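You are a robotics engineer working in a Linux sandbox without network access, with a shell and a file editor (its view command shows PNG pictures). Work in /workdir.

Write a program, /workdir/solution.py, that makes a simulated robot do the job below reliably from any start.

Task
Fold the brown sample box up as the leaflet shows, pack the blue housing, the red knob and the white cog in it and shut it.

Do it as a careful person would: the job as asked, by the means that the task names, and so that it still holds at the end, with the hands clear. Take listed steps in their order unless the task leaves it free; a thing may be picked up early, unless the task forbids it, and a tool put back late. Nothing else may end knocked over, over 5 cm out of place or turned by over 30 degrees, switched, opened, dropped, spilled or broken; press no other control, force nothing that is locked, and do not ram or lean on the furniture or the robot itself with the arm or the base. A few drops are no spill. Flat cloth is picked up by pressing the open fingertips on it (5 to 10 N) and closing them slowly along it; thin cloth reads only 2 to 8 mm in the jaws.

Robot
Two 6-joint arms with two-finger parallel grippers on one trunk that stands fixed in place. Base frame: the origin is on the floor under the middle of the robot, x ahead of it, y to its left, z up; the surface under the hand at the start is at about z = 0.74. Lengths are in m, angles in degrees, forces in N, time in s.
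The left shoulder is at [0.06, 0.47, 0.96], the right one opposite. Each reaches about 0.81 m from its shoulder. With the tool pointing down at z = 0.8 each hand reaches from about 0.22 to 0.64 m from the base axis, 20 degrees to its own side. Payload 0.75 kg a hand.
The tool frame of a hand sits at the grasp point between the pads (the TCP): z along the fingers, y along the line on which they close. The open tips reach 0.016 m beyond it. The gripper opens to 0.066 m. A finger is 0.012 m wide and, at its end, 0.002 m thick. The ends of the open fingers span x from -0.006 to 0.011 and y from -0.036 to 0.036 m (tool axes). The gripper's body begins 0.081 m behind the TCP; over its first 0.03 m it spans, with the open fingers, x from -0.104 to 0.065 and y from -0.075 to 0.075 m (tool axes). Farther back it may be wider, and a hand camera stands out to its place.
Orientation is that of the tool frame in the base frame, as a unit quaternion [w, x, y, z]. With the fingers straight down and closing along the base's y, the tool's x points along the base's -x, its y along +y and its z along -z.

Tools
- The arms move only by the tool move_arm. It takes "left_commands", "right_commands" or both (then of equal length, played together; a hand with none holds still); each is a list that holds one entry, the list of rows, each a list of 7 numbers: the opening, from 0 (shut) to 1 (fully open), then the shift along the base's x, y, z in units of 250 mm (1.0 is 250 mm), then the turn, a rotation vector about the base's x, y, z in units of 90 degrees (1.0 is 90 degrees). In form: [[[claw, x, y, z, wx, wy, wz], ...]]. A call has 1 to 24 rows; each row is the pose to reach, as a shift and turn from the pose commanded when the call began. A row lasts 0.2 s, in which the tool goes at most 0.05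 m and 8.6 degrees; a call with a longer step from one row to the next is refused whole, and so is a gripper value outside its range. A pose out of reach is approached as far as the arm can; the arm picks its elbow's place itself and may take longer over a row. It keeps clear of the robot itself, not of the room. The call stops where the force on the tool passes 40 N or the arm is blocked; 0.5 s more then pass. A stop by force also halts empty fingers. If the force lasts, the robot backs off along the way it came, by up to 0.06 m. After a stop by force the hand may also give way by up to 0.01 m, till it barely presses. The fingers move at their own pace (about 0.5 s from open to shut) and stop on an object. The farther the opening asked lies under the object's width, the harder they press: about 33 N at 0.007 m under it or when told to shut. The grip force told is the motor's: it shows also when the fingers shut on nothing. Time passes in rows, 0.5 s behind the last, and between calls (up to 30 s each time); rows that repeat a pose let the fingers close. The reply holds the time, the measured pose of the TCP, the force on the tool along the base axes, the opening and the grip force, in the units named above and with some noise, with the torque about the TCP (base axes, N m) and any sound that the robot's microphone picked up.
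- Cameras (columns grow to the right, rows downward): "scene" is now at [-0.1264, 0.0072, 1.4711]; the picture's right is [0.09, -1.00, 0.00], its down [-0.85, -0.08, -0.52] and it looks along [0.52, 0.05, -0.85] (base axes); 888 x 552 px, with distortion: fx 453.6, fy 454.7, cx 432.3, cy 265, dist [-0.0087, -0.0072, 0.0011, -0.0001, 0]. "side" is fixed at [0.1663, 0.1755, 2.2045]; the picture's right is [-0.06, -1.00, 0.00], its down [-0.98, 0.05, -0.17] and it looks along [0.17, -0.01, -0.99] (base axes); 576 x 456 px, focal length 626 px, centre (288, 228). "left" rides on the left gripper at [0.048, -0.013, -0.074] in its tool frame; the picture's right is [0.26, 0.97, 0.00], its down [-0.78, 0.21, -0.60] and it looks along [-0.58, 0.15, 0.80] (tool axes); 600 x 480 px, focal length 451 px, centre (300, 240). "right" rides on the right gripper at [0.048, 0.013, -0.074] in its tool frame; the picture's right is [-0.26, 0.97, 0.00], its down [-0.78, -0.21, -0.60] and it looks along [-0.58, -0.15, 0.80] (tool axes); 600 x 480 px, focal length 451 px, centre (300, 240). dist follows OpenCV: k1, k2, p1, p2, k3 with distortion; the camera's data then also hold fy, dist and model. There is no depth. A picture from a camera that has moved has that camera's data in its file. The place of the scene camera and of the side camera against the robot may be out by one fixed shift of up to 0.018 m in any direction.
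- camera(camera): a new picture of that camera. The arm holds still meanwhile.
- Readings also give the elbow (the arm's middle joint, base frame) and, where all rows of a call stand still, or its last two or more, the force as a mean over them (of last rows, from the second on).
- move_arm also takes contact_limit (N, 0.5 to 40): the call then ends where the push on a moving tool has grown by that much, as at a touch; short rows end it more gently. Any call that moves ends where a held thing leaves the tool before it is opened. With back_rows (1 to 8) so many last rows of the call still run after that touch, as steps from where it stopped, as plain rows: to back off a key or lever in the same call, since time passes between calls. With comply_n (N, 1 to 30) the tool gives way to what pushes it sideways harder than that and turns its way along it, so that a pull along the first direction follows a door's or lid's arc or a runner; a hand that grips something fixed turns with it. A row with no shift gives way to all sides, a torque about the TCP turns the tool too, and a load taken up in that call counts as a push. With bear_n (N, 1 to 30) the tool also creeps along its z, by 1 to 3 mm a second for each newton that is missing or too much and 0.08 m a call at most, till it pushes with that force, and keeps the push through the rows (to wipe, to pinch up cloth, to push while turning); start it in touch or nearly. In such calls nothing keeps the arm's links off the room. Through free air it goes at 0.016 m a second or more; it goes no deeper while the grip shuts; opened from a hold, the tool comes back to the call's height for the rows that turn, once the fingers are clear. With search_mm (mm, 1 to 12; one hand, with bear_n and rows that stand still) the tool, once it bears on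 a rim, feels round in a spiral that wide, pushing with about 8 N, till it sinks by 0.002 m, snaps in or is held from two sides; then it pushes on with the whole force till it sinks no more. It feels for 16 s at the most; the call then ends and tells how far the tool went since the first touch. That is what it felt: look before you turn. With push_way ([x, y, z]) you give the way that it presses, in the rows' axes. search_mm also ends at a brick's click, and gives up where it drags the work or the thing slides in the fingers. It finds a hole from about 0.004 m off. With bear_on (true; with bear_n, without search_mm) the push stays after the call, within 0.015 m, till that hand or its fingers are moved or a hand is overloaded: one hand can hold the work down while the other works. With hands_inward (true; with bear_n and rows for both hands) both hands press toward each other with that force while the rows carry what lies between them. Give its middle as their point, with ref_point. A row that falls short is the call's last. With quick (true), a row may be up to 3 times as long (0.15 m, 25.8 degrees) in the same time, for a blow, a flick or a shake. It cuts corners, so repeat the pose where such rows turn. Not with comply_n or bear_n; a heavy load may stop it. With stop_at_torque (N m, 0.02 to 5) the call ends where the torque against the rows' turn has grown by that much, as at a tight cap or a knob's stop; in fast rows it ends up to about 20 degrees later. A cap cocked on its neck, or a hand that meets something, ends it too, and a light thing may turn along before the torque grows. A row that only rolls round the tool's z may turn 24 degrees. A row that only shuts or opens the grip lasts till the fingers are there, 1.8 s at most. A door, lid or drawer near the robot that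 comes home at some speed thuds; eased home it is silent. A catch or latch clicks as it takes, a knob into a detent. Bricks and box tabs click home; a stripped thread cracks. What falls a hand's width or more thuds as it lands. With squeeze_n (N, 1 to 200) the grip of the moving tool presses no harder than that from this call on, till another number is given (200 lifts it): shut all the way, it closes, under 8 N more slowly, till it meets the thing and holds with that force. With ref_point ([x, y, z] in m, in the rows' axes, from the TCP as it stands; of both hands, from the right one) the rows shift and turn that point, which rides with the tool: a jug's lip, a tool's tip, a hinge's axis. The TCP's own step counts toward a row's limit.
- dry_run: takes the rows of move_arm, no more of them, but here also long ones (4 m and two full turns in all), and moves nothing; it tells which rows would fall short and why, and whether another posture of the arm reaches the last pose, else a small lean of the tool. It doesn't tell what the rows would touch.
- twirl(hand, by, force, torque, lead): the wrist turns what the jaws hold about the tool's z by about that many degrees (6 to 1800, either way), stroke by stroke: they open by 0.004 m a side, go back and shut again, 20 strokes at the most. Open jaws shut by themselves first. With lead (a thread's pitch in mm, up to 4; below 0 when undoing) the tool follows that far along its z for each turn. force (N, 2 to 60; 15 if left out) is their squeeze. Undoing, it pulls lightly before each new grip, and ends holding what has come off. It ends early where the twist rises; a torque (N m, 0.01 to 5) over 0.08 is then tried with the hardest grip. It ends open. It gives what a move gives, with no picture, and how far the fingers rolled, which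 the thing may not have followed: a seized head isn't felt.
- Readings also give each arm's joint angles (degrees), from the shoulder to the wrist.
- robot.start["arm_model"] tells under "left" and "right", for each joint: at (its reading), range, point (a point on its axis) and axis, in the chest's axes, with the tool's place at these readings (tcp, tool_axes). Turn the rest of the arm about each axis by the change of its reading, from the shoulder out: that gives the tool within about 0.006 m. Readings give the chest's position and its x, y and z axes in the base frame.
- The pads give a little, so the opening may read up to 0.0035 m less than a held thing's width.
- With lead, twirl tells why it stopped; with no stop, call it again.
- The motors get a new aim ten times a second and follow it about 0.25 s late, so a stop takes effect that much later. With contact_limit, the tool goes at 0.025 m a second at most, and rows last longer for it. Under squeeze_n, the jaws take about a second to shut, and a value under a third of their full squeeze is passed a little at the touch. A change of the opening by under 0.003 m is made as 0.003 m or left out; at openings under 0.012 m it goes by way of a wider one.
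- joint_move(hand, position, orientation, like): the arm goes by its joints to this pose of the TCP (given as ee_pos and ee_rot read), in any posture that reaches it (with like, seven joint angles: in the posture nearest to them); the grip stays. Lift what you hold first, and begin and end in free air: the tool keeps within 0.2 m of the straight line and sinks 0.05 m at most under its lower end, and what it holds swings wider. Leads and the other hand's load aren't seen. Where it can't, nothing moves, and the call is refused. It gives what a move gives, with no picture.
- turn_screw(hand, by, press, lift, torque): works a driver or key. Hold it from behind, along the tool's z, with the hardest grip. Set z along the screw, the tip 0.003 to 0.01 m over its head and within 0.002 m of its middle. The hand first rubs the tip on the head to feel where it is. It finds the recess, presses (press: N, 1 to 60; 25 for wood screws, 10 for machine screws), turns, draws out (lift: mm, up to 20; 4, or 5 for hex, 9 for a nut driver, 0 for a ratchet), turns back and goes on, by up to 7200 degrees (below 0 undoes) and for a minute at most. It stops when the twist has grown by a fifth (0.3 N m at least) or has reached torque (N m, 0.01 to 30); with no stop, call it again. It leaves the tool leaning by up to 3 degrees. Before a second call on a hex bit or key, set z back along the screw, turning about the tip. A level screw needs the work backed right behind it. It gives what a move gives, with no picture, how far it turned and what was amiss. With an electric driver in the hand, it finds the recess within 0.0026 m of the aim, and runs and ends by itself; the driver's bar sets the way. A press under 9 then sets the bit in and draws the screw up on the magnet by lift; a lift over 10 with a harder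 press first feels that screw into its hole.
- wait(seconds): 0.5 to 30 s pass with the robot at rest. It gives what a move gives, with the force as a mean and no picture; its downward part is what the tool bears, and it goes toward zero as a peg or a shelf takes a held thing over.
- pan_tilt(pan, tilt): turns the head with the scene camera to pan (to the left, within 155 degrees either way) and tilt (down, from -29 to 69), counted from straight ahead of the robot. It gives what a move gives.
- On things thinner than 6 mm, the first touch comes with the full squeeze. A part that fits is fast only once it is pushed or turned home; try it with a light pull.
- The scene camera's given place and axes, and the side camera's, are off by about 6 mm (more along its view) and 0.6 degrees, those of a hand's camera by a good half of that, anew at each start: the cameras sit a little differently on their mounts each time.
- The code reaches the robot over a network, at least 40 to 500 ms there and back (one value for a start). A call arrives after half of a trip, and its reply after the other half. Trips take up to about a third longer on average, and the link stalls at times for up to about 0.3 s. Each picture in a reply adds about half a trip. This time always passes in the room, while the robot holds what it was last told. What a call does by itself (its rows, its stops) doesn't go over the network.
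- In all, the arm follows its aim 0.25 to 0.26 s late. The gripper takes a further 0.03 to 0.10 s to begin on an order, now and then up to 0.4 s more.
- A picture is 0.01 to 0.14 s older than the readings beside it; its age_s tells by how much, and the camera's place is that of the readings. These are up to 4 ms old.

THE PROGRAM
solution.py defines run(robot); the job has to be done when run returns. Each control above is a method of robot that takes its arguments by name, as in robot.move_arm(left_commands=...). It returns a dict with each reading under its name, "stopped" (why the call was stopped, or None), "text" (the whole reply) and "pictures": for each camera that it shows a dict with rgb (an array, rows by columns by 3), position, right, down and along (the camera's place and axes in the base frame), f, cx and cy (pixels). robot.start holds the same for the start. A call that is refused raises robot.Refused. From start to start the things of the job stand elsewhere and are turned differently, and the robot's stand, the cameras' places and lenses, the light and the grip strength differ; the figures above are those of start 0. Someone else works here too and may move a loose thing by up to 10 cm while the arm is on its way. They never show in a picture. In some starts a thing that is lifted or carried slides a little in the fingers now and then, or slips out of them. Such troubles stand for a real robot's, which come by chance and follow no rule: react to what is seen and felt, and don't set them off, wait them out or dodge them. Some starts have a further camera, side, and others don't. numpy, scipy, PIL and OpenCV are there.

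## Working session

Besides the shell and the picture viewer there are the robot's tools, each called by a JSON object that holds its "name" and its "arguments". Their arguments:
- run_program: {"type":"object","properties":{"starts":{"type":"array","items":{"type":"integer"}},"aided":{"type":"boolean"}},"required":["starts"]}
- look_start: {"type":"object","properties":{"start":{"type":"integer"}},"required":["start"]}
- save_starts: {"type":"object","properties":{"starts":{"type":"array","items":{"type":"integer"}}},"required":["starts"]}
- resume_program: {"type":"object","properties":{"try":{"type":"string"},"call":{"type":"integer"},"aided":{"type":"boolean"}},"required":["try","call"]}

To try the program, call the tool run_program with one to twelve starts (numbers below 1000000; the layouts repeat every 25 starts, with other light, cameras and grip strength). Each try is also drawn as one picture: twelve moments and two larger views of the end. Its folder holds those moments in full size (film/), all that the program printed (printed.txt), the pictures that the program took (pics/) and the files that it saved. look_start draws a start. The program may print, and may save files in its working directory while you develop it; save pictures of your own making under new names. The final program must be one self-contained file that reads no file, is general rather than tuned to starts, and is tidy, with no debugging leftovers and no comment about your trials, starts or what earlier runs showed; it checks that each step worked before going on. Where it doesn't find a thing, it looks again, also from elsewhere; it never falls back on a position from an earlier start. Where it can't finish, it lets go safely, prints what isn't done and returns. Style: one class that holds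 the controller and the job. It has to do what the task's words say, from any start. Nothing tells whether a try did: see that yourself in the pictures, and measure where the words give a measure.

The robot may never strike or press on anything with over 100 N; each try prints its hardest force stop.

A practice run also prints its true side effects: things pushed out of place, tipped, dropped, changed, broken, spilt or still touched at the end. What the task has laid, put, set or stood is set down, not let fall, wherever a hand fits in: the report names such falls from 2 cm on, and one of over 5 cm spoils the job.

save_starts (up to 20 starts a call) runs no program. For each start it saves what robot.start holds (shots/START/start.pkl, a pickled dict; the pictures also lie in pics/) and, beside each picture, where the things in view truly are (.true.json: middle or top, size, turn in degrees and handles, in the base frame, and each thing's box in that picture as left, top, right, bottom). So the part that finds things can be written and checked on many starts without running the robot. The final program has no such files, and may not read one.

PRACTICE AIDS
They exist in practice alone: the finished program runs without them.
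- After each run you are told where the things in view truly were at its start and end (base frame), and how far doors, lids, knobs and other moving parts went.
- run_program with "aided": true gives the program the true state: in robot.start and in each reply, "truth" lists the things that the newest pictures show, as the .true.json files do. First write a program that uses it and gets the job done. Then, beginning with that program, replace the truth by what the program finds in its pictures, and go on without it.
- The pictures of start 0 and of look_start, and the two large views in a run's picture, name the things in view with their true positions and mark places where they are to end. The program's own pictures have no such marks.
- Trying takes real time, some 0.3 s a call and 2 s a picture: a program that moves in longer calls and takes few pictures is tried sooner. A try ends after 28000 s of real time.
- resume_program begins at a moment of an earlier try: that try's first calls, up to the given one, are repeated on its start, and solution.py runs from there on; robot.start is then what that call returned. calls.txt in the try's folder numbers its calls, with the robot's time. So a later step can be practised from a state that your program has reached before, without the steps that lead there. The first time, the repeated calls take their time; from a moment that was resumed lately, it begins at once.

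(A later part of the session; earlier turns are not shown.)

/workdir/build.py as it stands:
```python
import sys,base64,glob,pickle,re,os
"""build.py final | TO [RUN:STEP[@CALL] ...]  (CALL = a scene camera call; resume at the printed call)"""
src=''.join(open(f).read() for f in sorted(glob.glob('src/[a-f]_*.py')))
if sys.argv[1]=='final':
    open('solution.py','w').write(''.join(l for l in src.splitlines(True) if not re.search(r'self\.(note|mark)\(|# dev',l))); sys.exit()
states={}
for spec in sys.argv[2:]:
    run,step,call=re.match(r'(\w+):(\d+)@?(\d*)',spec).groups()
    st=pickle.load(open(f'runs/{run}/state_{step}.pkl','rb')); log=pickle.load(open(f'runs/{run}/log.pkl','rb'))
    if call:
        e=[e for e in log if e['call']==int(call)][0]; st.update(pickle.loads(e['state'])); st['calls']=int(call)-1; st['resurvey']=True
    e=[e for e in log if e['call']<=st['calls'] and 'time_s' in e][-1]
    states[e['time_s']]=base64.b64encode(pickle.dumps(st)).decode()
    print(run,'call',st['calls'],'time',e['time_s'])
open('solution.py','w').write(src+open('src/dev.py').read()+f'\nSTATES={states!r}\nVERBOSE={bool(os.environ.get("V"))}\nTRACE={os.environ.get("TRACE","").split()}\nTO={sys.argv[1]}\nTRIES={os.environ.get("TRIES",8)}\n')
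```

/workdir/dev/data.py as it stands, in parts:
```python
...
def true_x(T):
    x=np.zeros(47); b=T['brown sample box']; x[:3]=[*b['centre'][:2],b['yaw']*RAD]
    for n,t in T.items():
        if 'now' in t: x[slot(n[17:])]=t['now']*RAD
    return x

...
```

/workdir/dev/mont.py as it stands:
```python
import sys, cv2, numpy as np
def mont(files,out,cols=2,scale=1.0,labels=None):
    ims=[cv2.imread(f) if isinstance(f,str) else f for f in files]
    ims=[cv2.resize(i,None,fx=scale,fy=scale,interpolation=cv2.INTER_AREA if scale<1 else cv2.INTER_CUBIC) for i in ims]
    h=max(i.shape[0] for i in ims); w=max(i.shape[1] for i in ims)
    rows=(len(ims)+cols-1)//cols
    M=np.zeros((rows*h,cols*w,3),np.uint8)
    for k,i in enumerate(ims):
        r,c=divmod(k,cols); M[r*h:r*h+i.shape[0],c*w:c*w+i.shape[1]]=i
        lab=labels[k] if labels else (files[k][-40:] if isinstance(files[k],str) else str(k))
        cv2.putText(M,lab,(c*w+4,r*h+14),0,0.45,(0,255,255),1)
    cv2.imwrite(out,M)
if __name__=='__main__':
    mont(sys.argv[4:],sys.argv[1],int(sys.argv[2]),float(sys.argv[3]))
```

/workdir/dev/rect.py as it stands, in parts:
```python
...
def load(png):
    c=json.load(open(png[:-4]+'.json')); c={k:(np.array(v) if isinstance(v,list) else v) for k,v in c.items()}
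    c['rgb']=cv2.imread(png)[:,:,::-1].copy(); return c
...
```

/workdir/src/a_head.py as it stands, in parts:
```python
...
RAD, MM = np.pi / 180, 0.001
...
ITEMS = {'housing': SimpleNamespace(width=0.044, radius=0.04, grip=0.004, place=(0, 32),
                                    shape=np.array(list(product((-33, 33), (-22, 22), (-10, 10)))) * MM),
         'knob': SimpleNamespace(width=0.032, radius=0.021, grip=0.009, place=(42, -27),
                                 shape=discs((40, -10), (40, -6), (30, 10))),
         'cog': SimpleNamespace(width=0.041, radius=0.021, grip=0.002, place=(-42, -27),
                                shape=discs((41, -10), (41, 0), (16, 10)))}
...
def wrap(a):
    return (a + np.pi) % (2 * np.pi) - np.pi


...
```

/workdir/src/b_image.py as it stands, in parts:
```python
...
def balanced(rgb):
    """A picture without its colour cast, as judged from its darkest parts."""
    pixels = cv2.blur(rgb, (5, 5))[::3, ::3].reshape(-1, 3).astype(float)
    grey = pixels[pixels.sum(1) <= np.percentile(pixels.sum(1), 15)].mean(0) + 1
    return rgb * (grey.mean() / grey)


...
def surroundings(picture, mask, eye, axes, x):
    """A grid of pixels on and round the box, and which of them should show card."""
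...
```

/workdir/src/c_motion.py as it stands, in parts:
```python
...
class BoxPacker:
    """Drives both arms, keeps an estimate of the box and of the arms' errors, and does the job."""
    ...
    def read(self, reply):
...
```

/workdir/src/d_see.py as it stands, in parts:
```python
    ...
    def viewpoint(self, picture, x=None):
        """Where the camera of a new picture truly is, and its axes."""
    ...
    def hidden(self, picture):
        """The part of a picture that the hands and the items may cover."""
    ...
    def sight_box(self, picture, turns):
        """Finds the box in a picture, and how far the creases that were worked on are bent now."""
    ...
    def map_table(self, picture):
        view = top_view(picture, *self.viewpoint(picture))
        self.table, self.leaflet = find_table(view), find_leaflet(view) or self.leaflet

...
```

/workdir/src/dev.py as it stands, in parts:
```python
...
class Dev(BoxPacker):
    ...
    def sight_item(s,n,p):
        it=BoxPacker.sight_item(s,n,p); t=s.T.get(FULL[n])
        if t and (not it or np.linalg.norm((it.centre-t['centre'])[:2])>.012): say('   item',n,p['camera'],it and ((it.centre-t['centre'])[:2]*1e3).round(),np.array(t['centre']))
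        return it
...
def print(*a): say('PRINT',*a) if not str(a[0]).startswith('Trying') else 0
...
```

View /workdir/runs/087_start108/film.png

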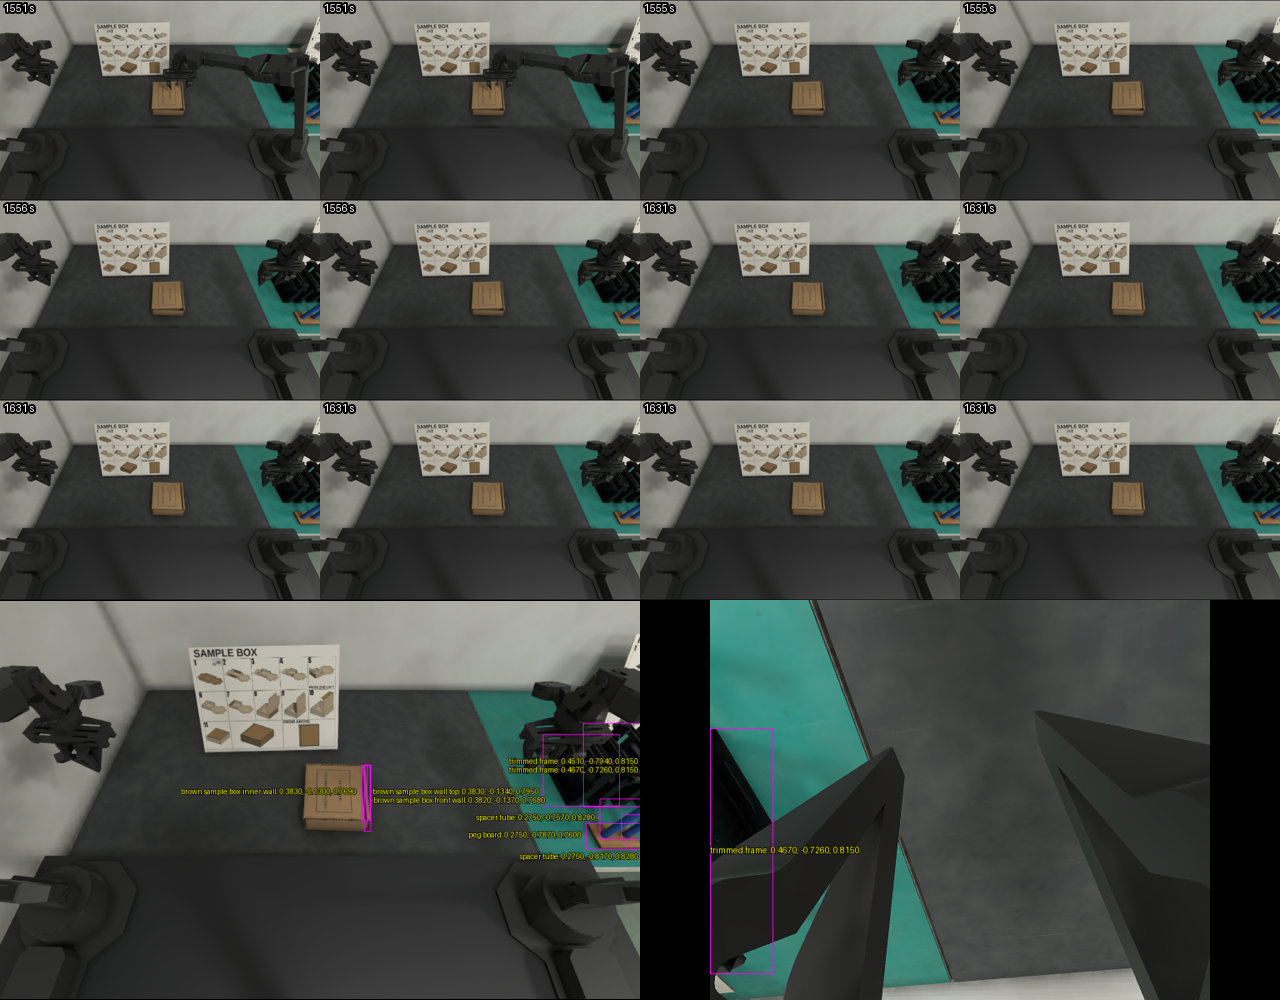

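```bash
cd /workdir && cat src/b_image.py; cat dev/data.py dev/t_all.py; ls shots
```

```text
def cut_edges(step=0.004):
    """Points along the blank's cut edges: their panels, flat coordinates and outward normals."""
    rows = []
    for i, outline in enumerate(OUTLINES):
        for a, b in zip(outline, np.roll(outline, -1, 0)):
            count = max(1, int(np.linalg.norm(b - a) / step))
            normal = unit([b[1] - a[1], a[0] - b[0]])
            points = a + np.outer((np.arange(count) + 0.5) / count, b - a)
            beyond = np.broadcast_to(points + normal * 3e-4, (len(NAMES), count, 2))
            rows += [(i, *p, 0, *normal, 0) for p in points[(flat_depth(beyond) > 0).all(0)]]
    rows = np.array(rows)
    return rows[:, 0].astype(int), rows[:, 1:4], rows[:, 4:]


EDGE_PANELS, EDGE_POINTS, EDGE_NORMALS = cut_edges()


def on_edges(frames, points=EDGE_POINTS):
    return np.einsum('nij,nj->ni', frames[0][EDGE_PANELS], points) + frames[1][EDGE_PANELS]


def first_hit(frames, eye, points):
    """The share of the way from the eye to each point at which card is met, and the panel that is met."""
    turns, shifts = frames
    start = np.einsum('pj,pjk->pk', eye - shifts, turns)[:, None]
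    way = (points - eye) @ turns
    slope = np.where(np.abs(way[..., 2]) < 1e-9, 1e-9, way[..., 2])
    share = (np.sign(start[..., 2]) * CARD / 2 - start[..., 2]) / slope
    share[(share <= 0) | (flat_depth(start[..., :2] + share[..., None] * way[..., :2]) > 0)] = np.inf
    return share.min(0), np.where(np.isfinite(share.min(0)), share.argmin(0), -1)


# ---------------------------------------------------------------- pictures

def camera_axes(picture):
    u, _, vt = np.linalg.svd(np.column_stack([picture['right'], picture['down'], picture['along']]))
    return u @ vt


def project(picture, eye, axes, points):
    d = (points - eye) @ axes
    z = np.maximum(d[:, 2], 1e-3)
    x, y = d[:, 0] / z, d[:, 1] / z
    if picture.get('dist') is not None:
        k1, k2, p1, p2, k3 = picture['dist']
        r2 = np.minimum(x * x + y * y, 3)
        k = 1 + r2 * (k1 + r2 * (k2 + r2 * k3))
        x, y = x * k + 2 * p1 * x * y + p2 * (r2 + 2 * x * x), y * k + p1 * (r2 + 2 * y * y) + 2 * p2 * x * y
    return np.c_[picture['cx'] + picture['f'] * x, picture['cy'] + picture.get('fy', picture['f']) * y]


def rays(picture, axes, pixels):
    lens = np.array([[picture['f'], 0, picture['cx']], [0, picture.get('fy', picture['f']), picture['cy']], [0, 0, 1]])
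    dist = np.zeros(5) if picture.get('dist') is None else np.array(picture['dist'], float)
    flat = cv2.undistortPoints(np.array(pixels, float).reshape(-1, 1, 2), lens, dist)
    return np.c_[flat[:, 0], np.ones(len(flat))] @ axes.T


def on_level(eye, ways, height):
    """Where lines from the eye meet a level."""
    return eye + ways * ((height - eye[2]) / np.minimum(ways[:, 2], -1e-6))[:, None]


def balanced(rgb):
    """A picture without its colour cast, as judged from its darkest parts."""
    pixels = cv2.blur(rgb, (5, 5))[::3, ::3].reshape(-1, 3).astype(float)
    grey = pixels[pixels.sum(1) <= np.percentile(pixels.sum(1), 15)].mean(0) + 1
    return rgb * (grey.mean() / grey)


def tints(rgb):
    """Pictures of what tells the things apart: colours, and the dashed lines that the card's cut edges make."""
    r, g, b = cv2.split(cv2.GaussianBlur(rgb.astype(np.float32), (0, 0), 0.8))
    brown, around = r - b - np.maximum(r + b - 2 * g, 0), cv2.GaussianBlur(r, (0, 0), 1.0)
    busy = cv2.GaussianBlur(np.abs(cv2.GaussianBlur(rgb[..., 0].astype(np.float32), (0, 0), 0.5) - around), (0, 0), 0.8)
    low, high = np.minimum(np.minimum(r, g), b), np.maximum(np.maximum(r, g), b)
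    grey = high - low < 0.28 * high
    return SimpleNamespace(
        brown=brown, card=np.clip((brown / (r + g + b + 40) - 0.06) / 0.025, -1, 1),
        line=np.minimum(busy / (around + 10), 0.15), light=low * grey,
        mat=(g > 1.5 * r + 8) & (g > 0.85 * b), housing=(b > 1.8 * r + 12) & (b > 1.3 * g),
        knob=(r > 1.9 * np.maximum(g, b)) & (g < 1.45 * b + 6) & (r > 35))


def find_edges(image, pixels, normals, reach, mask=None, ridge=False):
    """The steepest fall (or highest ridge) of an image along each normal within reach of each pixel, and its height."""
    steps = np.arange(-reach - 1.5, reach + 1.6, 0.5)
    line = pixels[:, None] + normals[:, None] * steps[None, :, None]
    at = [line[..., 1], line[..., 0]]
    values = map_coordinates(image, at, order=1, cval=np.nan)
    if mask is not None:
        values[map_coordinates(mask, at, order=0) > 0] = np.nan
    fall = np.nan_to_num(values[:, 2:-2] if ridge else values[:, :-4] - values[:, 4:])
    peak, rows = fall.argmax(1), np.arange(len(fall))
    k = np.clip(peak, 1, fall.shape[1] - 2)
    a, b, c = fall[rows, k - 1], fall[rows, k], fall[rows, k + 1]
    shift = steps[k + 2] + 0.25 * np.clip((a - c) / np.minimum(a - 2 * b + c, -1e-6), -1, 1)
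    return pixels + normals * shift[:, None], b * (peak == k)


def across_line(tangents):
    return np.c_[tangents[:, 1], -tangents[:, 0]] / (np.linalg.norm(tangents, axis=1)[:, None] + 1e-12)


def match_edges(picture, tint, mask, eye, axes, x, reach):
    """Points of the cut edges, where each is found in the picture, the normals there, and which of them count."""
    frames = panel_frames(x)
    rim, beyond = on_edges(frames), on_edges(frames, EDGE_POINTS + EDGE_NORMALS * 0.005)
    inner = first_hit(frames, eye, beyond)[1] >= 0
    face = np.sign(((eye - frames[1]) * frames[0][:, :, 2]).sum(1))[EDGE_PANELS]
    points = EDGE_POINTS + np.outer(face * ~inner, UP * CARD / 2)
    facing = ((beyond - rim) * (eye - rim)).sum(1) > 0.3 * 0.005 * np.linalg.norm(eye - rim, axis=1)
    pixels, ahead, outside = [project(picture, eye, axes, on_edges(frames, points + step))
                              for step in (0, np.cross(UP, EDGE_NORMALS) * 1e-4, EDGE_NORMALS * 0.005)]
    normals = across_line(ahead - pixels)
    outward = ((outside - pixels) * normals).sum(1)
    normals *= np.sign(outward)[:, None]
    found, height = find_edges(tint.brown, pixels, normals, reach, mask)
    seen = (height > 12) & ~inner & (np.abs(outward) > 0.5)
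    if picture['camera'] not in HANDS:
        line, depth = find_edges(tint.line, pixels, normals, reach, mask, ridge=True)
        found[inner] = line[inner]
        seen |= inner & facing & (depth > 0.035)
    return points, found, normals, seen & ((rim - eye) @ axes[:, 2] > 0.03) & (first_hit(frames, eye, rim)[0] > 0.97)


def surroundings(picture, mask, eye, axes, x):
    """A grid of pixels on and round the box, and which of them should show card."""
    step = 12 if picture['camera'] in HANDS else 4
    rows, columns = np.array(np.nonzero(mask[::step, ::step] == 0)) * step
    points = on_level(eye, rays(picture, axes, np.c_[columns, rows]), TABLE - CARD)
    near = (np.linalg.norm(points[:, :2] - x[:2], axis=1) < 0.35) & (points[:, 0] > 0.22)
    return (rows[near], columns[near]), first_hit(panel_frames(x), eye, points[near])[1] >= 0


def mismatch(picture, tint, mask, eye, axes, x):
    """The share of the box's surroundings in a picture that is card where the state has none, or the other way round."""
    pixels, expected = surroundings(picture, mask, eye, axes, x)
    card = tint.card[pixels]
    return (expected & (card < -0.9)).sum() / (expected.sum() + 200) + (~expected & (card > 0.9)).sum() / (len(card) + 200)


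def robust_fit(residuals, x, prior, information, scale, free):
    for _ in range(3):
        r = residuals(x)
        slopes = np.zeros((len(r), len(x)))
        for k in free:
            slopes[:, k] = (residuals(x + 1e-5 * np.eye(len(x))[k]) - r) / 1e-5
        weight = 1 / (scale ** 2 + r ** 2) / (1 + (r / scale / 2) ** 2)
        total = slopes.T @ (slopes * weight[:, None]) + information
        x = x - np.linalg.solve(total, slopes.T @ (weight * r) + information @ (x - prior))
    return x, total, r


def finger_edges(width):
    """Points on the fingers' outlines as a hand camera sees them, and the outlines' directions (tool axes)."""
    points, directions, half = [], [], width / 2 / MM + 0.37
    for s in (1, -1):
        a, b, c = np.array([[6.3, s * half, 16], [-4.2, s * half, 16], [6.3, s * (half + 0.84), 16]])
        for p, q, count in ((b, a, 8), (b + [-3.25, 0, -25], b, 12), (c, c + [5.25, s * 10.25, -25], 12)):
            points += [p + t * (q - p) for t in np.linspace(0.15, 0.85, count)]
            directions += [s * unit(q - p)] * count
    return np.array(points) * MM, np.array(directions)


def finger_mask(picture, mount, width):
    mask = np.zeros(picture['rgb'].shape[:2], np.uint8)
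    slices = ((16, -4.2, 6.3, 1), (-35, -11, 18, 23), (-50, -13, 28, 35))
    for s in (1, -1):
        hull = np.array([(x, s * (width / 2 / MM + y), z) for z, x0, x1, y1 in slices for x in (x0, x1) for y in (0, y1)])
        cv2.fillConvexPoly(mask, cv2.convexHull(project(picture, *mount, hull * MM).astype(np.int32)), 1)
    return cv2.dilate(mask, np.ones((9, 9)))


def fit_mount(picture, mount, width):
    """Where a hand camera truly sits, from the dark fingers before the card; None if they are not made out."""
    image = -cv2.GaussianBlur(picture['rgb'][..., 0].astype(np.float32), (0, 0), 1.0)
    points, directions = finger_edges(width)
    information = np.diag(1 / np.array([0.003, 0.003, 0.006, 0.006, 0.006, 0.006]) ** 2)

    def moved(m):
        return mount[0] + mount[1] @ m[:3], mount[1] @ rot(m[3:])

    m = np.zeros(6)
    for reach in (50, 40, 30, 20, 14, 10, 7, 5, 4, 3):
        pixels = project(picture, *moved(m), points)
        normals = across_line(project(picture, *moved(m), points + directions * 1e-4) - pixels)
        found, height = find_edges(image, pixels, normals, reach)
        seen = height > 10
        m, _, r = robust_fit(lambda m: ((project(picture, *moved(m), points) - found) * normals).sum(1)[seen],
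                             m, np.zeros(6), information, max(1, reach / 4), range(6))
    return moved(m) if seen.mean() > 0.7 and np.median(np.abs(r)) < 0.8 else None


# ---------------------------------------------------------------- the table seen from above

CELL = 0.002
MAP_X, MAP_Y = np.arange(0.1, 0.9, CELL), np.arange(-0.76, 0.76, CELL)


def top_view(picture, eye, axes):
    """The tints of a picture laid out on the table: rows along x, columns along y."""
    points = np.stack(np.broadcast_arrays(MAP_X[:, None], MAP_Y, TABLE), -1)
    pixels = project(picture, eye, axes, points.reshape(-1, 3)).astype(np.float32).reshape(*points.shape[:2], 2)
    view = SimpleNamespace(**{key: cv2.remap(image.astype(np.float32), pixels, None, cv2.INTER_LINEAR)
                              for key, image in vars(tints(picture['rgb'])).items()})
    view.eye, view.rim = eye, eye[0] + (DECK[0] - eye[0]) * (eye[2] - TABLE) / (eye[2] - DECK[1]) + 0.008
    view.card[MAP_X < view.rim] = 0
    view.line = (view.line - 0.022) * cv2.erode((view.card > -0.5).astype(np.uint8), np.ones((7, 7)))
    view.dark = np.median(view.light[100:250, 150:-150][view.light[100:250, 150:-150] > 0])
    return view


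def cells(eye, points):
    """Where points appear in the top view (column, row)."""
    return (on_level(eye, points - eye, TABLE)[:, 1::-1] - [MAP_Y[0], MAP_X[0]]) / CELL


def silhouette(view, frames):
    mask = np.zeros(view.card.shape, np.uint8)
    for outline, R, t in zip(OUTLINES, *frames):
        cv2.fillConvexPoly(mask, (cells(view.eye, outline @ R[:, :2].T + t) * 8).astype(np.int32), 1, shift=3)
    return mask


def agreement(view, x):
    """How well a state explains the brown area and the dashed lines of a top view."""
    frames = panel_frames(x)
    rim = on_edges(frames)
    facing = ((on_edges(frames, EDGE_POINTS + EDGE_NORMALS) - rim) * (view.eye - rim)).sum(1) > 0.3
    rim = rim[facing & (rim[:, 2] > TABLE + 0.008)]
    rim = rim[first_hit(frames, view.eye, rim)[0] > 0.99]
    lines = map_coordinates(view.line, cells(view.eye, rim).T[::-1], order=1)
    return view.card[silhouette(view, frames) > 0].sum() + 100 * lines.sum()


def best_pose(view, x, turns):
    """The state with the box turned and shifted to where its silhouette covers the most card."""
    card, found = cv2.copyMakeBorder(view.card[::2, ::2], 50, 0, 0, 0, cv2.BORDER_CONSTANT), []
    for turn in turns:
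        y = x.copy()
        y[2] = wrap(x[2] + turn * RAD)
        mask = silhouette(view, panel_frames(y))[::2, ::2]
        column, row, width, height = cv2.boundingRect(mask)
        template = mask[row:row + height, column:column + width].astype(np.float32)
        _, score, _, at = cv2.minMaxLoc(cv2.matchTemplate(card, template, cv2.TM_CCORR))
        y[:2] += np.array([at[1] - 50 - row, at[0] - column]) * 2 * CELL
        found.append((score, y))
    return max(found, key=lambda entry: entry[0])[1]


def best_bend(view, x, spans):
    """The state with some creases at the angles that the view bears out best, from their (lowest, likely, highest)."""
    step = 3 * len(spans)
    ranges = [np.r_[np.arange(likely, low - 1, -step), np.arange(likely + step, high + 1, step)]
              for low, likely, high in spans.values()]

    def score(angles):
        surprise = sum(min(abs(angle - span[1]), 30) for angle, span in zip(angles, spans.values()))
        return agreement(view, bent(x, dict(zip(spans, angles)))) - surprise

    return bent(x, dict(zip(spans, max(product(*ranges), key=score))))


def find_leaflet(view):
    """The middle of the leaflet's foot, the way it faces and its half width; None if it is not seen."""
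    paper = cv2.morphologyEx((view.light > 1.7 * view.dark).astype(np.uint8), cv2.MORPH_CLOSE, np.ones((5, 5)))
    paper[(MAP_X < 0.35) | (MAP_X > 0.78)] = 0
    paper[:, np.abs(MAP_Y) > 0.55] = 0
    contours = cv2.findContours(paper, cv2.RETR_EXTERNAL, cv2.CHAIN_APPROX_SIMPLE)[0]
    hulls = [cv2.convexHull(contour)[:, 0, ::-1] * CELL + [MAP_X[0], MAP_Y[0]] for contour in contours
             if cv2.contourArea(contour) * CELL ** 2 > 0.008]
    if not hulls:
        return None
    hull = min(hulls, key=lambda hull: hull[:, 0].min())
    hull = cv2.approxPolyDP(hull.astype(np.float32), 0.006, True)[:, 0].astype(float)
    a, b = max(zip(hull, np.roll(hull, -1, 0)), key=lambda side: min(abs(side[0][1] - side[1][1]), 0.2) - sum(side)[0] / 9)
    along = np.r_[(b - a) * np.sign(b[1] - a[1]), 0]
    return np.r_[(a + b) / 2, TABLE], np.cross(UP, unit(along)), np.linalg.norm(along) / 2 + 0.015


def find_table(view):
    """Where there is surely free table: from its bright front edge or the deck's rim on, and between the mats."""
    rows = (MAP_X > view.rim - 0.01) & (MAP_X < 0.32)
    bright = np.percentile(view.light[rows, 180:-180], 60, axis=1) > 1.2 * view.dark
    mats = MAP_Y[view.mat[(MAP_X > 0.28) & (MAP_X < 0.7)].mean(0) > 0.3]
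    return SimpleNamespace(front=MAP_X[rows][bright].max() + 0.002 if bright.any() else view.rim - 0.015,
                           right=mats[mats < -0.3].max(initial=-0.6), left=mats[mats > 0.3].min(initial=0.6))


def find_item(name, picture, eye, axes, near=None):
    """An item's middle and heading from its colour and size in a picture; None if it is not seen."""
    tint, kind = tints(picture['rgb']), ITEMS[name]
    dark = np.percentile(tint.light[tint.light > 0], 40)
    mask = (tint.light > 1.65 * dark if name == 'cog' else getattr(tint, name)).astype(np.uint8)
    best, least = None, 0.45
    for contour in cv2.findContours(mask, cv2.RETR_EXTERNAL, cv2.CHAIN_APPROX_SIMPLE)[0]:
        hull, area = cv2.convexHull(contour), cv2.contourArea(contour)
        if area < 60 or area < 0.7 * cv2.contourArea(hull):
            continue
        column, row, width, height = cv2.boundingRect(hull)
        seen = on_level(eye, rays(picture, axes, hull), TABLE + 0.01)
        centre = (seen.min(0) + seen.max(0)) / 2
        if (tint.mat[max(row - 8, 0):row + height + 8, max(column - 8, 0):column + width + 8].mean() > 0.3
                or not (0.1 < centre[0] < 0.78 and abs(centre[1]) < 0.68) or np.ptp(seen, axis=0).max() > 0.14):
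            continue
        blob = seen[:, :2].astype(np.float32)
        for yaw in np.arange(0, 180, 4 if name == 'housing' else 180) * RAD:
            model = on_level(eye, kind.shape @ rot_z(yaw).T + centre - eye, TABLE + 0.01)
            shift = (seen.min(0) + seen.max(0) - model.min(0) - model.max(0)) / 2
            model = cv2.convexHull((model + shift)[:, :2].astype(np.float32) * 1000)
            common = cv2.intersectConvexConvex(model, blob * 1000)[0]
            misfit = 1 - common / (cv2.contourArea(model) + cv2.contourArea(blob * 1000) - common)
            if near is not None:
                misfit += max(np.linalg.norm(centre - near) - 0.05, 0)
            if misfit < least:
                best, least = SimpleNamespace(centre=centre + shift, yaw=yaw, radius=kind.radius, misfit=misfit), misfit
    return best
import sys,glob,pickle,json,os
sys.path.insert(0,'/workdir/dev')
exec(''.join(open(f).read() for f in sorted(glob.glob('/workdir/src/[a-f]_*.py'))))
from mont import mont
np.set_printoptions(suppress=True,linewidth=200,precision=3)
def shots(run):
    """camera calls of a run: (camera, picture, truth dict, state dict, log entry)"""
    L=[e for e in pickle.load(open(run+'/log.pkl','rb')) if e['state'] is not None]
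    fs=sorted([f for f in glob.glob(run+'/pics/*.png') if not os.path.basename(f).startswith('000')],key=lambda f:int(os.path.basename(f).split('_')[0]))[-len(L):]
    for e,f in zip(L,fs):
        (c,p),=e['cams'].items(); assert c in f,(c,f)
        rgb=cv2.imread(f)[...,::-1].copy()
        yield c,dict(p,rgb=rgb if c in HANDS else balanced(rgb),file=f,camera=c),e['T'],pickle.loads(e['state']),e
def true_x(T):
    x=np.zeros(47); b=T['brown sample box']; x[:3]=[*b['centre'][:2],b['yaw']*RAD]
    for n,t in T.items():
        if 'now' in t: x[slot(n[17:])]=t['now']*RAD
    return x

def job(S=None):
    j=BoxPacker.__new__(BoxPacker); j.__dict__.update(S or {}); return j
def draw(j,p,x=None,crop=None,scale=1):
    x=j.x if x is None else x; eye,axes=j.viewpoint(p,x); fr=panel_frames(x); rim=on_edges(fr)
    ok=(first_hit(fr,eye,rim)[0]>.97)&((rim-eye)@axes[:,2]>.02); px=project(p,eye,axes,rim)[ok]
    im=np.clip(p['rgb'],0,255).astype(np.uint8)[...,::-1]
    if p['camera']=='scene':
        c=project(p,eye,axes,on_panel(x,'base',0,60)[None])[0].astype(int); o=np.array([max(c[0]-150,0),max(c[1]-120,0)])
        im=cv2.resize(im[o[1]:o[1]+200,o[0]:o[0]+300],None,fx=2,fy=2,interpolation=cv2.INTER_CUBIC); px=(px-o+.5)*2-.5
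    im=im.copy()
    for q in px[np.abs(px).max(1)<3000]: cv2.circle(im,(int(round(q[0])),int(round(q[1]))),0 if p['camera']=='scene' else 2,(0,255,0),-1)
    return im
SH={'left front ear':'lfe','right front ear':'rfe','left back ear':'lbe','right back ear':'rbe','left side':'ls','right side':'rs','front wall':'fw','wall top':'wt','inner wall':'iw','back wall':'bw','lid':'lid','left lid wing':'lw','right lid wing':'rw','lid flap':'fl'}
"""redo all looks of some runs with the present code; print the bad ones"""
exec(open('/workdir/dev/t_see.py').read().split("if __name__")[0])
from multiprocessing import Pool
import copy
fh=first_hit
def one(run):
    out=[]; n=0; least=9999
    for c,p,T,S,e in shots(run):
        if 'brown sample box' not in T or e['call']<13: continue
        j=job(copy.deepcopy(S)); n+=1
        if c=='scene':
            ok=j.sight_box(p,range(-45,46,3)); d=(j.x-true_x(T))[SHAPE]
            if not ok or np.abs(d[:2]).max()>.008 or np.abs(d[3:]).max()>12*RAD: out.append(f"{e['call']} {c} {ok} {errs(j.x,T)} {j.wrong:.2f}")
        else:
            eye,axes=j.viewpoint(p); mask=j.hidden(p); r,cc=np.nonzero(mask[::12,::12]==0)
            pts=on_level(eye,rays(p,axes,np.c_[cc*12,r*12]),TABLE-CARD); near=(np.linalg.norm(pts[:,:2]-j.x[:2],axis=1)<.35)&(pts[:,0]>.22)
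            k=(first_hit(panel_frames(j.x),eye,pts[near])[1]>=0).sum()
            if k<200: out.append(f"{e['call']} {c} n={k}")
    return run,n,out
if __name__=='__main__':
    with Pool(4) as P:
        for run,n,out in P.map(one,sorted(glob.glob('runs/'+sys.argv[1]+'*'))): print(run,n,*out,sep='\n   ')
0
1
10
11
12
125
126
127
128
129
130
131
132
133
134
135
136
137
150
151
152
153
154
155
156
2
3
4
5
6
7
8
9
```

```bash
cd /workdir && ls shots/125 shots/125/pics && cat > dev/t_st.py <<'E'
exec(open('/workdir/dev/data.py').read())
from multiprocessing import Pool
FULL={'housing':'blue housing','knob':'red knob','cog':'white cog'}
def one(s):
    st=pickle.load(open(f'shots/{s}/start.pkl','rb'))
    T={t['name']:t for t in (lambda d:d if isinstance(d,list) else d.get('things',d))(json.load(open(glob.glob(f'shots/{s}/pics/*scene.true.json')[0])))}
    j=BoxPacker(SimpleNamespace(start=st)); raw=st['pictures']['scene']
    p=dict(raw,camera='scene',rgb=balanced(raw['rgb']))
    ok=j.sight_box(p,range(0,360,3)); d=(j.x-true_x(T))[:3]; j.map_table(p)
    o=f"{s} box {ok} {d[0]*1e3:.0f},{d[1]*1e3:.0f},{wrap(d[2])/RAD:.1f} w{j.wrong:.2f} front {j.table.front:.3f} leaf {j.leaflet[0][0]:.2f},{j.leaflet[2]:.2f}"
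    for n in ITEMS:
        it=j.sight_item(n,p); t=T.get(FULL[n])
        o+=f" {n[0]}:"+(f"{np.linalg.norm((it.centre-t['centre'])[:2])*1e3:.0f}/{it.misfit:.2f}" if it and t else 'FALSE' if it else 'miss' if t else '-')
    pix,card=surroundings(p,j.hidden(p),*j.viewpoint(p),j.x)
    o+=f" card {np.median(raw['rgb'][pix][card],0)} -> {np.median(p['rgb'][pix][card],0).round()} tab {np.median(p['rgb'][pix][~card],0).round()}"
    return o
with Pool(4) as P:
    for o in P.map(one,sorted(map(int,os.listdir('shots')))): print(o)
E
python3 dev/t_st.py
```

```text
shots/125:
pics
start.pkl

shots/125/pics:
000_left.json
000_left.png
000_left.true.json
000_right.json
000_right.png
000_right.true.json
000_scene.json
000_scene.png
000_scene.true.json
000_side.json
000_side.png
000_side.true.json
0 box True 3,13,0.0 w0.04 front 0.204 leaf 0.63,0.21 h:12/0.05 k:16/0.10 c:15/0.06 card [182. 155. 113.] -> [181. 152. 117.] tab [77. 77. 78.]
1 box True -5,1,-0.6 w0.02 front 0.240 leaf 0.63,0.11 h:3/0.07 k:5/0.11 c:5/0.13 card [137. 116.  85.] -> [139. 114.  86.] tab [53. 53. 53.]
2 box True -2,-9,0.4 w0.01 front 0.240 leaf 0.66,0.18 h:14/0.07 k:miss c:9/0.11 card [158. 146. 108.] -> [171. 139. 105.] tab [62. 62. 61.]
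3 box True 14,-10,0.5 w0.06 front 0.206 leaf 0.60,0.07 h:19/0.07 k:17/0.06 c:19/0.10 card [117.  96.  70.] -> [118.  95.  71.] tab [44. 44. 45.]
4 box True 2,-10,-0.8 w0.02 front 0.246 leaf 0.67,0.12 h:17/0.06 k:9/0.08 c:9/0.08 card [139. 112.  79.] -> [132. 110.  85.] tab [55. 55. 56.]
5 box True -8,-11,0.4 w0.02 front 0.206 leaf 0.59,0.21 h:17/0.06 k:11/0.06 c:11/0.17 card [152. 121.  81.] -> [140. 118.  91.] tab [54. 55. 56.]
6 box True -9,-5,0.1 w0.02 front 0.203 leaf 0.67,0.16 h:14/0.05 k:8/0.06 c:9/0.07 card [118. 100.  73.] -> [119.  98.  73.] tab [48. 49. 49.]
7 box True 3,11,0.6 w0.03 front 0.204 leaf 0.61,0.22 h:8/0.04 k:14/0.06 c:14/0.05 card [120. 100.  73.] -> [118.  99.  75.] tab [52. 52. 53.]
8 box True 12,4,-0.1 w0.07 front 0.206 leaf 0.60,0.23 h:16/0.05 k:11/0.09 c:14/0.16 card [187. 165. 125.] -> [193. 160. 125.] tab [81. 81. 82.]
9 box True -10,0,-0.5 w0.01 front 0.206 leaf 0.64,0.22 h:10/0.05 k:13/0.10 c:11/0.07 card [158. 134.  96.] -> [158. 130.  99.] tab [61. 61. 62.]
10 box True 5,7,-0.1 w0.01 front 0.250 leaf 0.64,0.05 h:10/0.07 k:5/0.12 c:10/0.07 card [113.  98.  77.] -> [122.  98.  72.] tab [41. 41. 41.]
11 box True -13,2,-0.5 w0.01 front 0.205 leaf 0.56,0.09 h:12/0.06 k:17/0.10 c:13/0.09 card [131. 111.  81.] -> [133. 107.  82.] tab [53. 53. 54.]
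12 box True 6,3,0.0 w0.02 front 0.252 leaf 0.62,0.11 h:5/0.06 k:8/0.10 c:11/0.07 card [141. 114.  82.] -> [136. 112.  87.] tab [53. 53. 54.]
125 box True -15,-2,-0.3 w0.02 front 0.201 leaf 0.58,0.06 h:12/0.04 k:16/0.07 c:14/0.14 card [149. 123.  82.] -> [141. 118.  91.] tab [59. 59. 60.]
126 box True -8,4,-0.4 w0.02 front 0.238 leaf 0.63,0.14 h:8/0.05 k:8/0.07 c:7/0.22 card [147. 121.  89.] -> [146. 120.  91.] tab [57. 57. 58.]
127 box True -4,-23,-0.1 w0.01 front 0.240 leaf 0.65,0.14 h:27/0.06 k:miss c:25/0.08 card [148. 129.  98.] -> [154. 128.  95.] tab [54. 55. 55.]
128 box True -9,0,0.7 w0.01 front 0.205 leaf 0.58,0.09 h:15/0.09 k:7/0.09 c:6/0.08 card [134. 109.  76.] -> [129. 106.  81.] tab [53. 53. 54.]
129 box True 3,-2,0.1 w0.02 front 0.248 leaf 0.67,0.16 h:5/0.08 k:2/0.06 c:7/0.08 card [117.  97.  70.] -> [115.  95.  73.] tab [43. 44. 44.]
130 box True 4,3,1.0 w0.04 front 0.204 leaf 0.60,0.19 h:1/0.05 k:12/0.10 c:13/0.15 card [165. 143.  99.] -> [163. 137. 105.] tab [62. 63. 64.]
131 box True 0,-10,0.2 w0.03 front 0.202 leaf 0.68,0.18 h:12/0.05 k:9/0.14 c:17/0.08 card [152. 125.  90.] -> [148. 124.  93.] tab [59. 59. 60.]
132 box True 12,3,0.4 w0.05 front 0.203 leaf 0.62,0.22 h:11/0.05 k:14/0.08 c:15/0.07 card [140. 118.  87.] -> [141. 115.  88.] tab [63. 62. 63.]
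133 box True 12,20,0.4 w0.06 front 0.205 leaf 0.59,0.08 h:23/0.06 k:26/0.08 c:29/0.17 card [131. 115.  85.] -> [137. 111.  84.] tab [57. 57. 57.]
134 box True -1,7,-0.4 w0.02 front 0.207 leaf 0.65,0.22 h:5/0.05 k:11/0.10 c:10/0.13 card [172. 143. 102.] -> [166. 141. 107.] tab [65. 65. 65.]
135 box True 11,6,0.5 w0.01 front 0.256 leaf 0.78,0.07 h:12/0.05 k:12/0.09 c:16/0.09 card [130. 112.  86.] -> [136. 111.  83.] tab [52. 52. 52.]
136 box True -5,-9,-0.8 w0.01 front 0.206 leaf 0.59,0.22 h:12/0.06 k:12/0.06 c:10/0.12 card [136. 119.  91.] -> [145. 117.  87.] tab [59. 59. 59.]
137 box True -2,3,0.3 w0.02 front 0.240 leaf 0.61,0.10 h:4/0.04 k:6/0.06 c:4/0.05 card [123.  99.  67.] -> [115.  96.  74.] tab [50. 50. 52.]
150 box True 2,6,-0.3 w0.03 front 0.206 leaf 0.63,0.19 h:5/0.06 k:9/0.08 c:9/0.16 card [160. 135.  95.] -> [157. 131. 100.] tab [64. 63. 64.]
151 box True 10,-5,-0.7 w0.02 front 0.256 leaf 0.78,0.14 h:15/0.07 k:12/0.09 c:13/0.13 card [133. 111.  80.] -> [132. 109.  82.] tab [50. 50. 50.]
152 box True 6,-1,-0.0 w0.03 front 0.248 leaf 0.67,0.17 h:8/0.06 k:3/0.07 c:6/0.06 card [136. 112.  84.] -> [137. 111.  84.] tab [51. 52. 52.]
153 box True 15,-8,0.1 w0.06 front 0.207 leaf 0.60,0.07 h:22/0.07 k:16/0.06 c:18/0.07 card [127. 105.  79.] -> [128. 105.  79.] tab [52. 53. 54.]
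154 box True -3,-4,0.2 w0.02 front 0.244 leaf 0.66,0.22 h:8/0.10 k:2/0.11 c:4/0.07 card [173. 132.  91.] -> [156. 133. 101.] tab [64. 65. 66.]
155 box True -14,4,1.3 w0.03 front 0.205 leaf 0.58,0.22 h:19/0.05 k:9/0.12 c:9/0.10 card [106.5  90.   65.5] -> [108.  88.  66.] tab [48. 48. 48.]
156 box True -0,10,0.7 w0.03 front 0.203 leaf 0.68,0.15 h:9/0.04 k:13/0.14 c:12/0.07 card [131.  113.   83.5] -> [134. 110.  84.] tab [55. 56. 56.]
```

```bash
cd /workdir && rm -rf src_v12 && cp -r src src_v12 && python3 build.py 99
```

```text
(no output)
```

{"name": "run_program", "arguments": {"starts": [101,103,106,109,111,112,125,127,130,133], "aided": true}}

```text
start 101: the program ran to its end; ended at 1889 s after 948 calls; force stops 0; side effects: none; picture: runs/089_start101/film.png
truly, at the start (base frame, m): brown sample box middle [0.462, -0.085, 0.741], turned -2.0 degrees; blue housing middle [0.407, 0.352, 0.75], turned -175.0 degrees; brown sample box inside top [0.462, -0.084, 0.743], turned -2.0 degrees; red knob middle [0.304, -0.275, 0.75], turned 104.0 degrees; white cog middle [0.641, -0.3, 0.75], turned 158.0 degrees; brown sample box inner wall middle [0.455, -0.253, 0.741], turned to -0.0 degrees (shut 90.0, open 0.0); brown sample box wall top middle [0.456, -0.223, 0.741], turned to -0.0 degrees (shut 90.0, open 0.0); brown sample box front wall middle [0.458, -0.193, 0.741], turned to -0.0 degrees (shut 90.0, open 0.0); brown sample box left back ear middle [0.348, 0.027, 0.741], turned to 0.0 degrees (shut 90.0, open 0.0); brown sample box right front ear middle [0.575, -0.198, 0.741], turned to -0.0 degrees (shut 90.0, open 0.0); brown sample box left lid wing middle [0.363, 0.134, 0.741], turned to 0.0 degrees (shut 90.0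, open 0.0); brown sample box left front ear middle [0.34, -0.188, 0.741], turned to -0.0 degrees (shut 90.0, open 0.0); brown sample box left side middle [0.344, -0.08, 0.741], turned to 0.0 degrees (shut 90.0, open 0.0); brown sample box lid middle [0.471, 0.126, 0.741], turned to 0.0 degrees (shut 90.0, open 0.0); brown sample box back wall middle [0.466, 0.023, 0.741], turned to -0.0 degrees (shut 90.0, open 0.0); brown sample box right side middle [0.58, -0.09, 0.741], turned to 0.0 degrees (shut 90.0, open 0.0)
truly, at the end (base frame, m): brown sample box middle [0.38, -0.043, 0.741], turned 0.0 degrees; blue housing middle [0.382, -0.007, 0.753], turned 124.0 degrees; brown sample box inside top [0.38, -0.042, 0.743], turned 0.0 degrees; red knob middle [0.421, -0.075, 0.753], turned 113.0 degrees; white cog middle [0.338, -0.075, 0.753], turned -125.0 degrees; spacer tube middle [0.325, -0.757, 0.828], turned -90.0 degrees; brown sample box wall top middle [0.379, -0.122, 0.795], turned to 79.2 degrees (shut 90.0, open 0.0); trimmed frame middle [0.517, -0.726, 0.815], turned 179.0 degrees; brown sample box left front ear middle [0.317, -0.121, 0.768], turned to 89.6 degrees (shut 90.0, open 0.0); spacer tube middle [0.325, -0.817, 0.828], turned -90.0 degrees; brown sample box front wall middle [0.379, -0.125, 0.768], turned to 89.6 degrees (shut 90.0, open 0.0); brown sample box inner wall middle [0.379, -0.118, 0.77], turned to 99.8 degrees (shut 90.0, open 0.0); brown sample box lid flap middle [0.379, -0.113, 0.768], turned to 86.0 degrees (shut 90.0, open 0.0); peg board middle [0.325, -0.787, 0.76], turned -90.0 degrees; brown sample box right front ear middle [0.441, -0.122, 0.768], turned to 89.6 degrees (shut 90.0, open 0.0); trimmed frame middle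 [0.501, -0.794, 0.815], turned -1.0 degrees
truly, parts that move: brown sample box inner wall turns from 90 (shut) to 0 (open) degrees: -0 at the start, -0.2 to 112 on the way, 99.8 at the end; brown sample box wall top turns from 90 (shut) to 0 (open) degrees: -0 at the start, -0 to 97.2 on the way, 79.2 at the end; brown sample box front wall turns from 90 (shut) to 0 (open) degrees: -0 at the start, -0 to 90.5 on the way, 89.6 at the end; brown sample box left back ear turns from 90 (shut) to 0 (open) degrees: 0 at the start, -72.7 to 147 on the way, 89.5 at the end; brown sample box right front ear turns from 90 (shut) to 0 (open) degrees: -0 at the start, -66.5 to 147.1 on the way, 89.6 at the end; brown sample box left lid wing turns from 90 (shut) to 0 (open) degrees: 0 at the start, 0 to 162.9 on the way, 96.8 at the end; brown sample box left front ear turns from 90 (shut) to 0 (open) degrees: -0 at the start, -72.8 to 144.7 on the way, 89.6 at the end; brown sample box left side turns from 90 (shut) to 0 (open) degrees: 0 at the start, 0 to 159.2 on the way, 90.2 at the end

start 103: the program ran to its end; ended at 1653 s after 844 calls; force stops 0; side effects: none; picture: runs/089_start103/film.png
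truly, at the start (base frame, m): brown sample box middle [0.305, -0.075, 0.741], turned -33.0 degrees; blue housing middle [0.459, 0.439, 0.75], turned -24.0 degrees; brown sample box inside top [0.306, -0.073, 0.743], turned -33.0 degrees; red knob middle [0.349, -0.314, 0.75], turned 30.0 degrees; white cog middle [0.429, -0.303, 0.75], turned 20.0 degrees; brown sample box back wall middle [0.364, 0.017, 0.741], turned to -0.0 degrees (shut 90.0, open 0.0); brown sample box left back ear middle [0.264, 0.08, 0.741], turned to 0.0 degrees (shut 90.0, open 0.0); brown sample box lid middle [0.419, 0.103, 0.741], turned to 0.0 degrees (shut 90.0, open 0.0); brown sample box left lid wing middle [0.33, 0.164, 0.741], turned to 0.0 degrees (shut 90.0, open 0.0); brown sample box left side middle [0.206, -0.011, 0.741], turned to 0.0 degrees (shut 90.0, open 0.0); brown sample box right back ear middle [0.463, -0.048, 0.741], turned to 0.0 degrees (shut 90.0, open 0.0); brown sample box right lid wing middle [0.511, 0.048, 0.741], turned to 0.0 degrees (shut 90.0, open 0.0); brown sample box lid flap middle [0.472, 0.186, 0.741], turned to 0.0 degrees (shut 90.0, open 0.0); brown sample box right front ear middle [0.347, -0.229, 0.741], turned to -0.0 degrees (shut 90.0, open 0.0); brown sample box right side middle [0.405, -0.138, 0.741], turned to 0.0 degrees (shut 90.0, open 0.0); brown sample box front wall middle [0.247, -0.166, 0.741], turned to -0.0 degrees (shut 90.0, open 0.0)
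truly, at the end (base frame, m): brown sample box middle [0.384, -0.041, 0.741], turned 0.0 degrees; blue housing middle [0.385, -0.007, 0.753], turned -56.0 degrees; brown sample box inside top [0.384, -0.039, 0.743], turned 0.0 degrees; red knob middle [0.428, -0.07, 0.753], turned 48.0 degrees; white cog middle [0.343, -0.076, 0.753], turned 46.0 degrees; trimmed frame middle [0.417, -0.726, 0.815], turned 179.0 degrees; spacer tube middle [0.225, -0.757, 0.828], turned -90.0 degrees; brown sample box wall top middle [0.384, -0.119, 0.795], turned to 79.0 degrees (shut 90.0, open 0.0); trimmed frame middle [0.401, -0.794, 0.815], turned -1.0 degrees; brown sample box front wall middle [0.384, -0.123, 0.768], turned to 89.6 degrees (shut 90.0, open 0.0); brown sample box inner wall middle [0.384, -0.116, 0.77], turned to 100.0 degrees (shut 90.0, open 0.0); brown sample box lid flap middle [0.384, -0.111, 0.767], turned to 85.5 degrees (shut 90.0, open 0.0); spacer tube middle [0.225, -0.817, 0.828], turned -90.0 degrees; brown sample box right front ear middle [0.446, -0.119, 0.768], turned to 89.6 degrees (shut 90.0, open 0.0); peg board middle [0.225, -0.787, 0.76], turned -90.0 degrees
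truly, parts that move: brown sample box back wall turns from 90 (shut) to 0 (open) degrees: -0 at the start, -0.7 to 90.5 on the way, 87.8 at the end; brown sample box left back ear turns from 90 (shut) to 0 (open) degrees: 0 at the start, -73.4 to 147.1 on the way, 89.5 at the end; brown sample box lid turns from 90 (shut) to 0 (open) degrees: 0 at the start, -0.5 to 94.3 on the way, 94.3 at the end; brown sample box left lid wing turns from 90 (shut) to 0 (open) degrees: 0 at the start, 0 to 168.2 on the way, 99.9 at the end; brown sample box left side turns from 90 (shut) to 0 (open) degrees: 0 at the start, 0 to 159.4 on the way, 89.8 at the end; brown sample box right back ear turns from 90 (shut) to 0 (open) degrees: 0 at the start, -74.5 to 149.9 on the way, 89.5 at the end; brown sample box right lid wing turns from 90 (shut) to 0 (open) degrees: 0 at the start, 0 to 171.3 on the way, 101.4 at the end; brown sample box lid flap turns from 90 (shut) to 0 (open) degrees: 0 at the start, 0 to 114.9 on the way, 85.5 at the end

start 106: the program ran to its end; ended at 2225 s after 939 calls; force stops 0; side effects: none; picture: runs/089_start106/film.png
truly, at the start (base frame, m): brown sample box middle [0.424, 0.186, 0.741], turned 116.0 degrees; blue housing middle [0.354, 0.486, 0.75], turned 93.0 degrees; brown sample box inside top [0.422, 0.185, 0.743], turned 116.0 degrees; red knob middle [0.554, -0.073, 0.75], turned -71.0 degrees; white cog middle [0.277, -0.308, 0.75], turned -139.0 degrees; brown sample box right front ear middle [0.469, 0.339, 0.741], turned to -0.0 degrees (shut 90.0, open 0.0); brown sample box right side middle [0.372, 0.293, 0.741], turned to 0.0 degrees (shut 90.0, open 0.0); brown sample box left lid wing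 middle [0.277, -0.004, 0.741], turned to 0.0 degrees (shut 90.0, open 0.0); brown sample box left back ear middle [0.378, 0.033, 0.741], turned to 0.0 degrees (shut 90.0, open 0.0); brown sample box front wall middle [0.521, 0.233, 0.741], turned to -0.0 degrees (shut 90.0, open 0.0); brown sample box lid middle [0.234, 0.094, 0.741], turned to -0.0 degrees (shut 90.0, open 0.0); brown sample box wall top middle [0.548, 0.246, 0.741], turned to -0.0 degrees (shut 90.0, open 0.0); brown sample box inner wall middle [0.575, 0.259, 0.741], turned to -0.0 degrees (shut 90.0, open 0.0); brown sample box right back ear middle [0.276, 0.246, 0.741], turned to 0.0 degrees (shut 90.0, open 0.0); brown sample box lid flap middle [0.145, 0.051, 0.741], turned to -0.0 degrees (shut 90.0, open 0.0); brown sample box back wall middle [0.326, 0.139, 0.741], turned to -0.0 degrees (shut 90.0, open 0.0)
truly, at the end (base frame, m): brown sample box middle [0.385, 0.032, 0.741], turned -180.0 degrees; blue housing middle [0.385, 0.002, 0.753], turned -55.0 degrees; red knob middle [0.346, 0.061, 0.753], turned -3.0 degrees; spacer tube middle [0.275, -0.707, 0.828], turned -90.0 degrees; trimmed frame middle [0.467, -0.676, 0.815], turned 179.0 degrees; spacer tube middle [0.275, -0.767, 0.828], turned -90.0 degrees; trimmed frame middle [0.451, -0.744, 0.815], turned -1.0 degrees; peg board middle [0.275, -0.737, 0.76], turned -90.0 degrees; brown sample box wall top middle [0.385, 0.111, 0.795], turned to 78.8 degrees (shut 90.0, open 0.0); brown sample box right front ear middle [0.323, 0.111, 0.768], turned to 89.6 degrees (shut 90.0, open 0.0); brown sample box front wall middle [0.385, 0.114, 0.768], turned to 89.6 degrees (shut 90.0, open 0.0); brown sample box inner wall middle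 [0.385, 0.107, 0.77], turned to 100.3 degrees (shut 90.0, open 0.0); brown sample box lid flap middle [0.385, 0.103, 0.774], turned to 88.0 degrees (shut 90.0, open 0.0); brown sample box left front ear middle [0.447, 0.111, 0.768], turned to 89.6 degrees (shut 90.0, open 0.0); trimmed frame middle [0.469, -0.812, 0.815], turned -179.0 degrees
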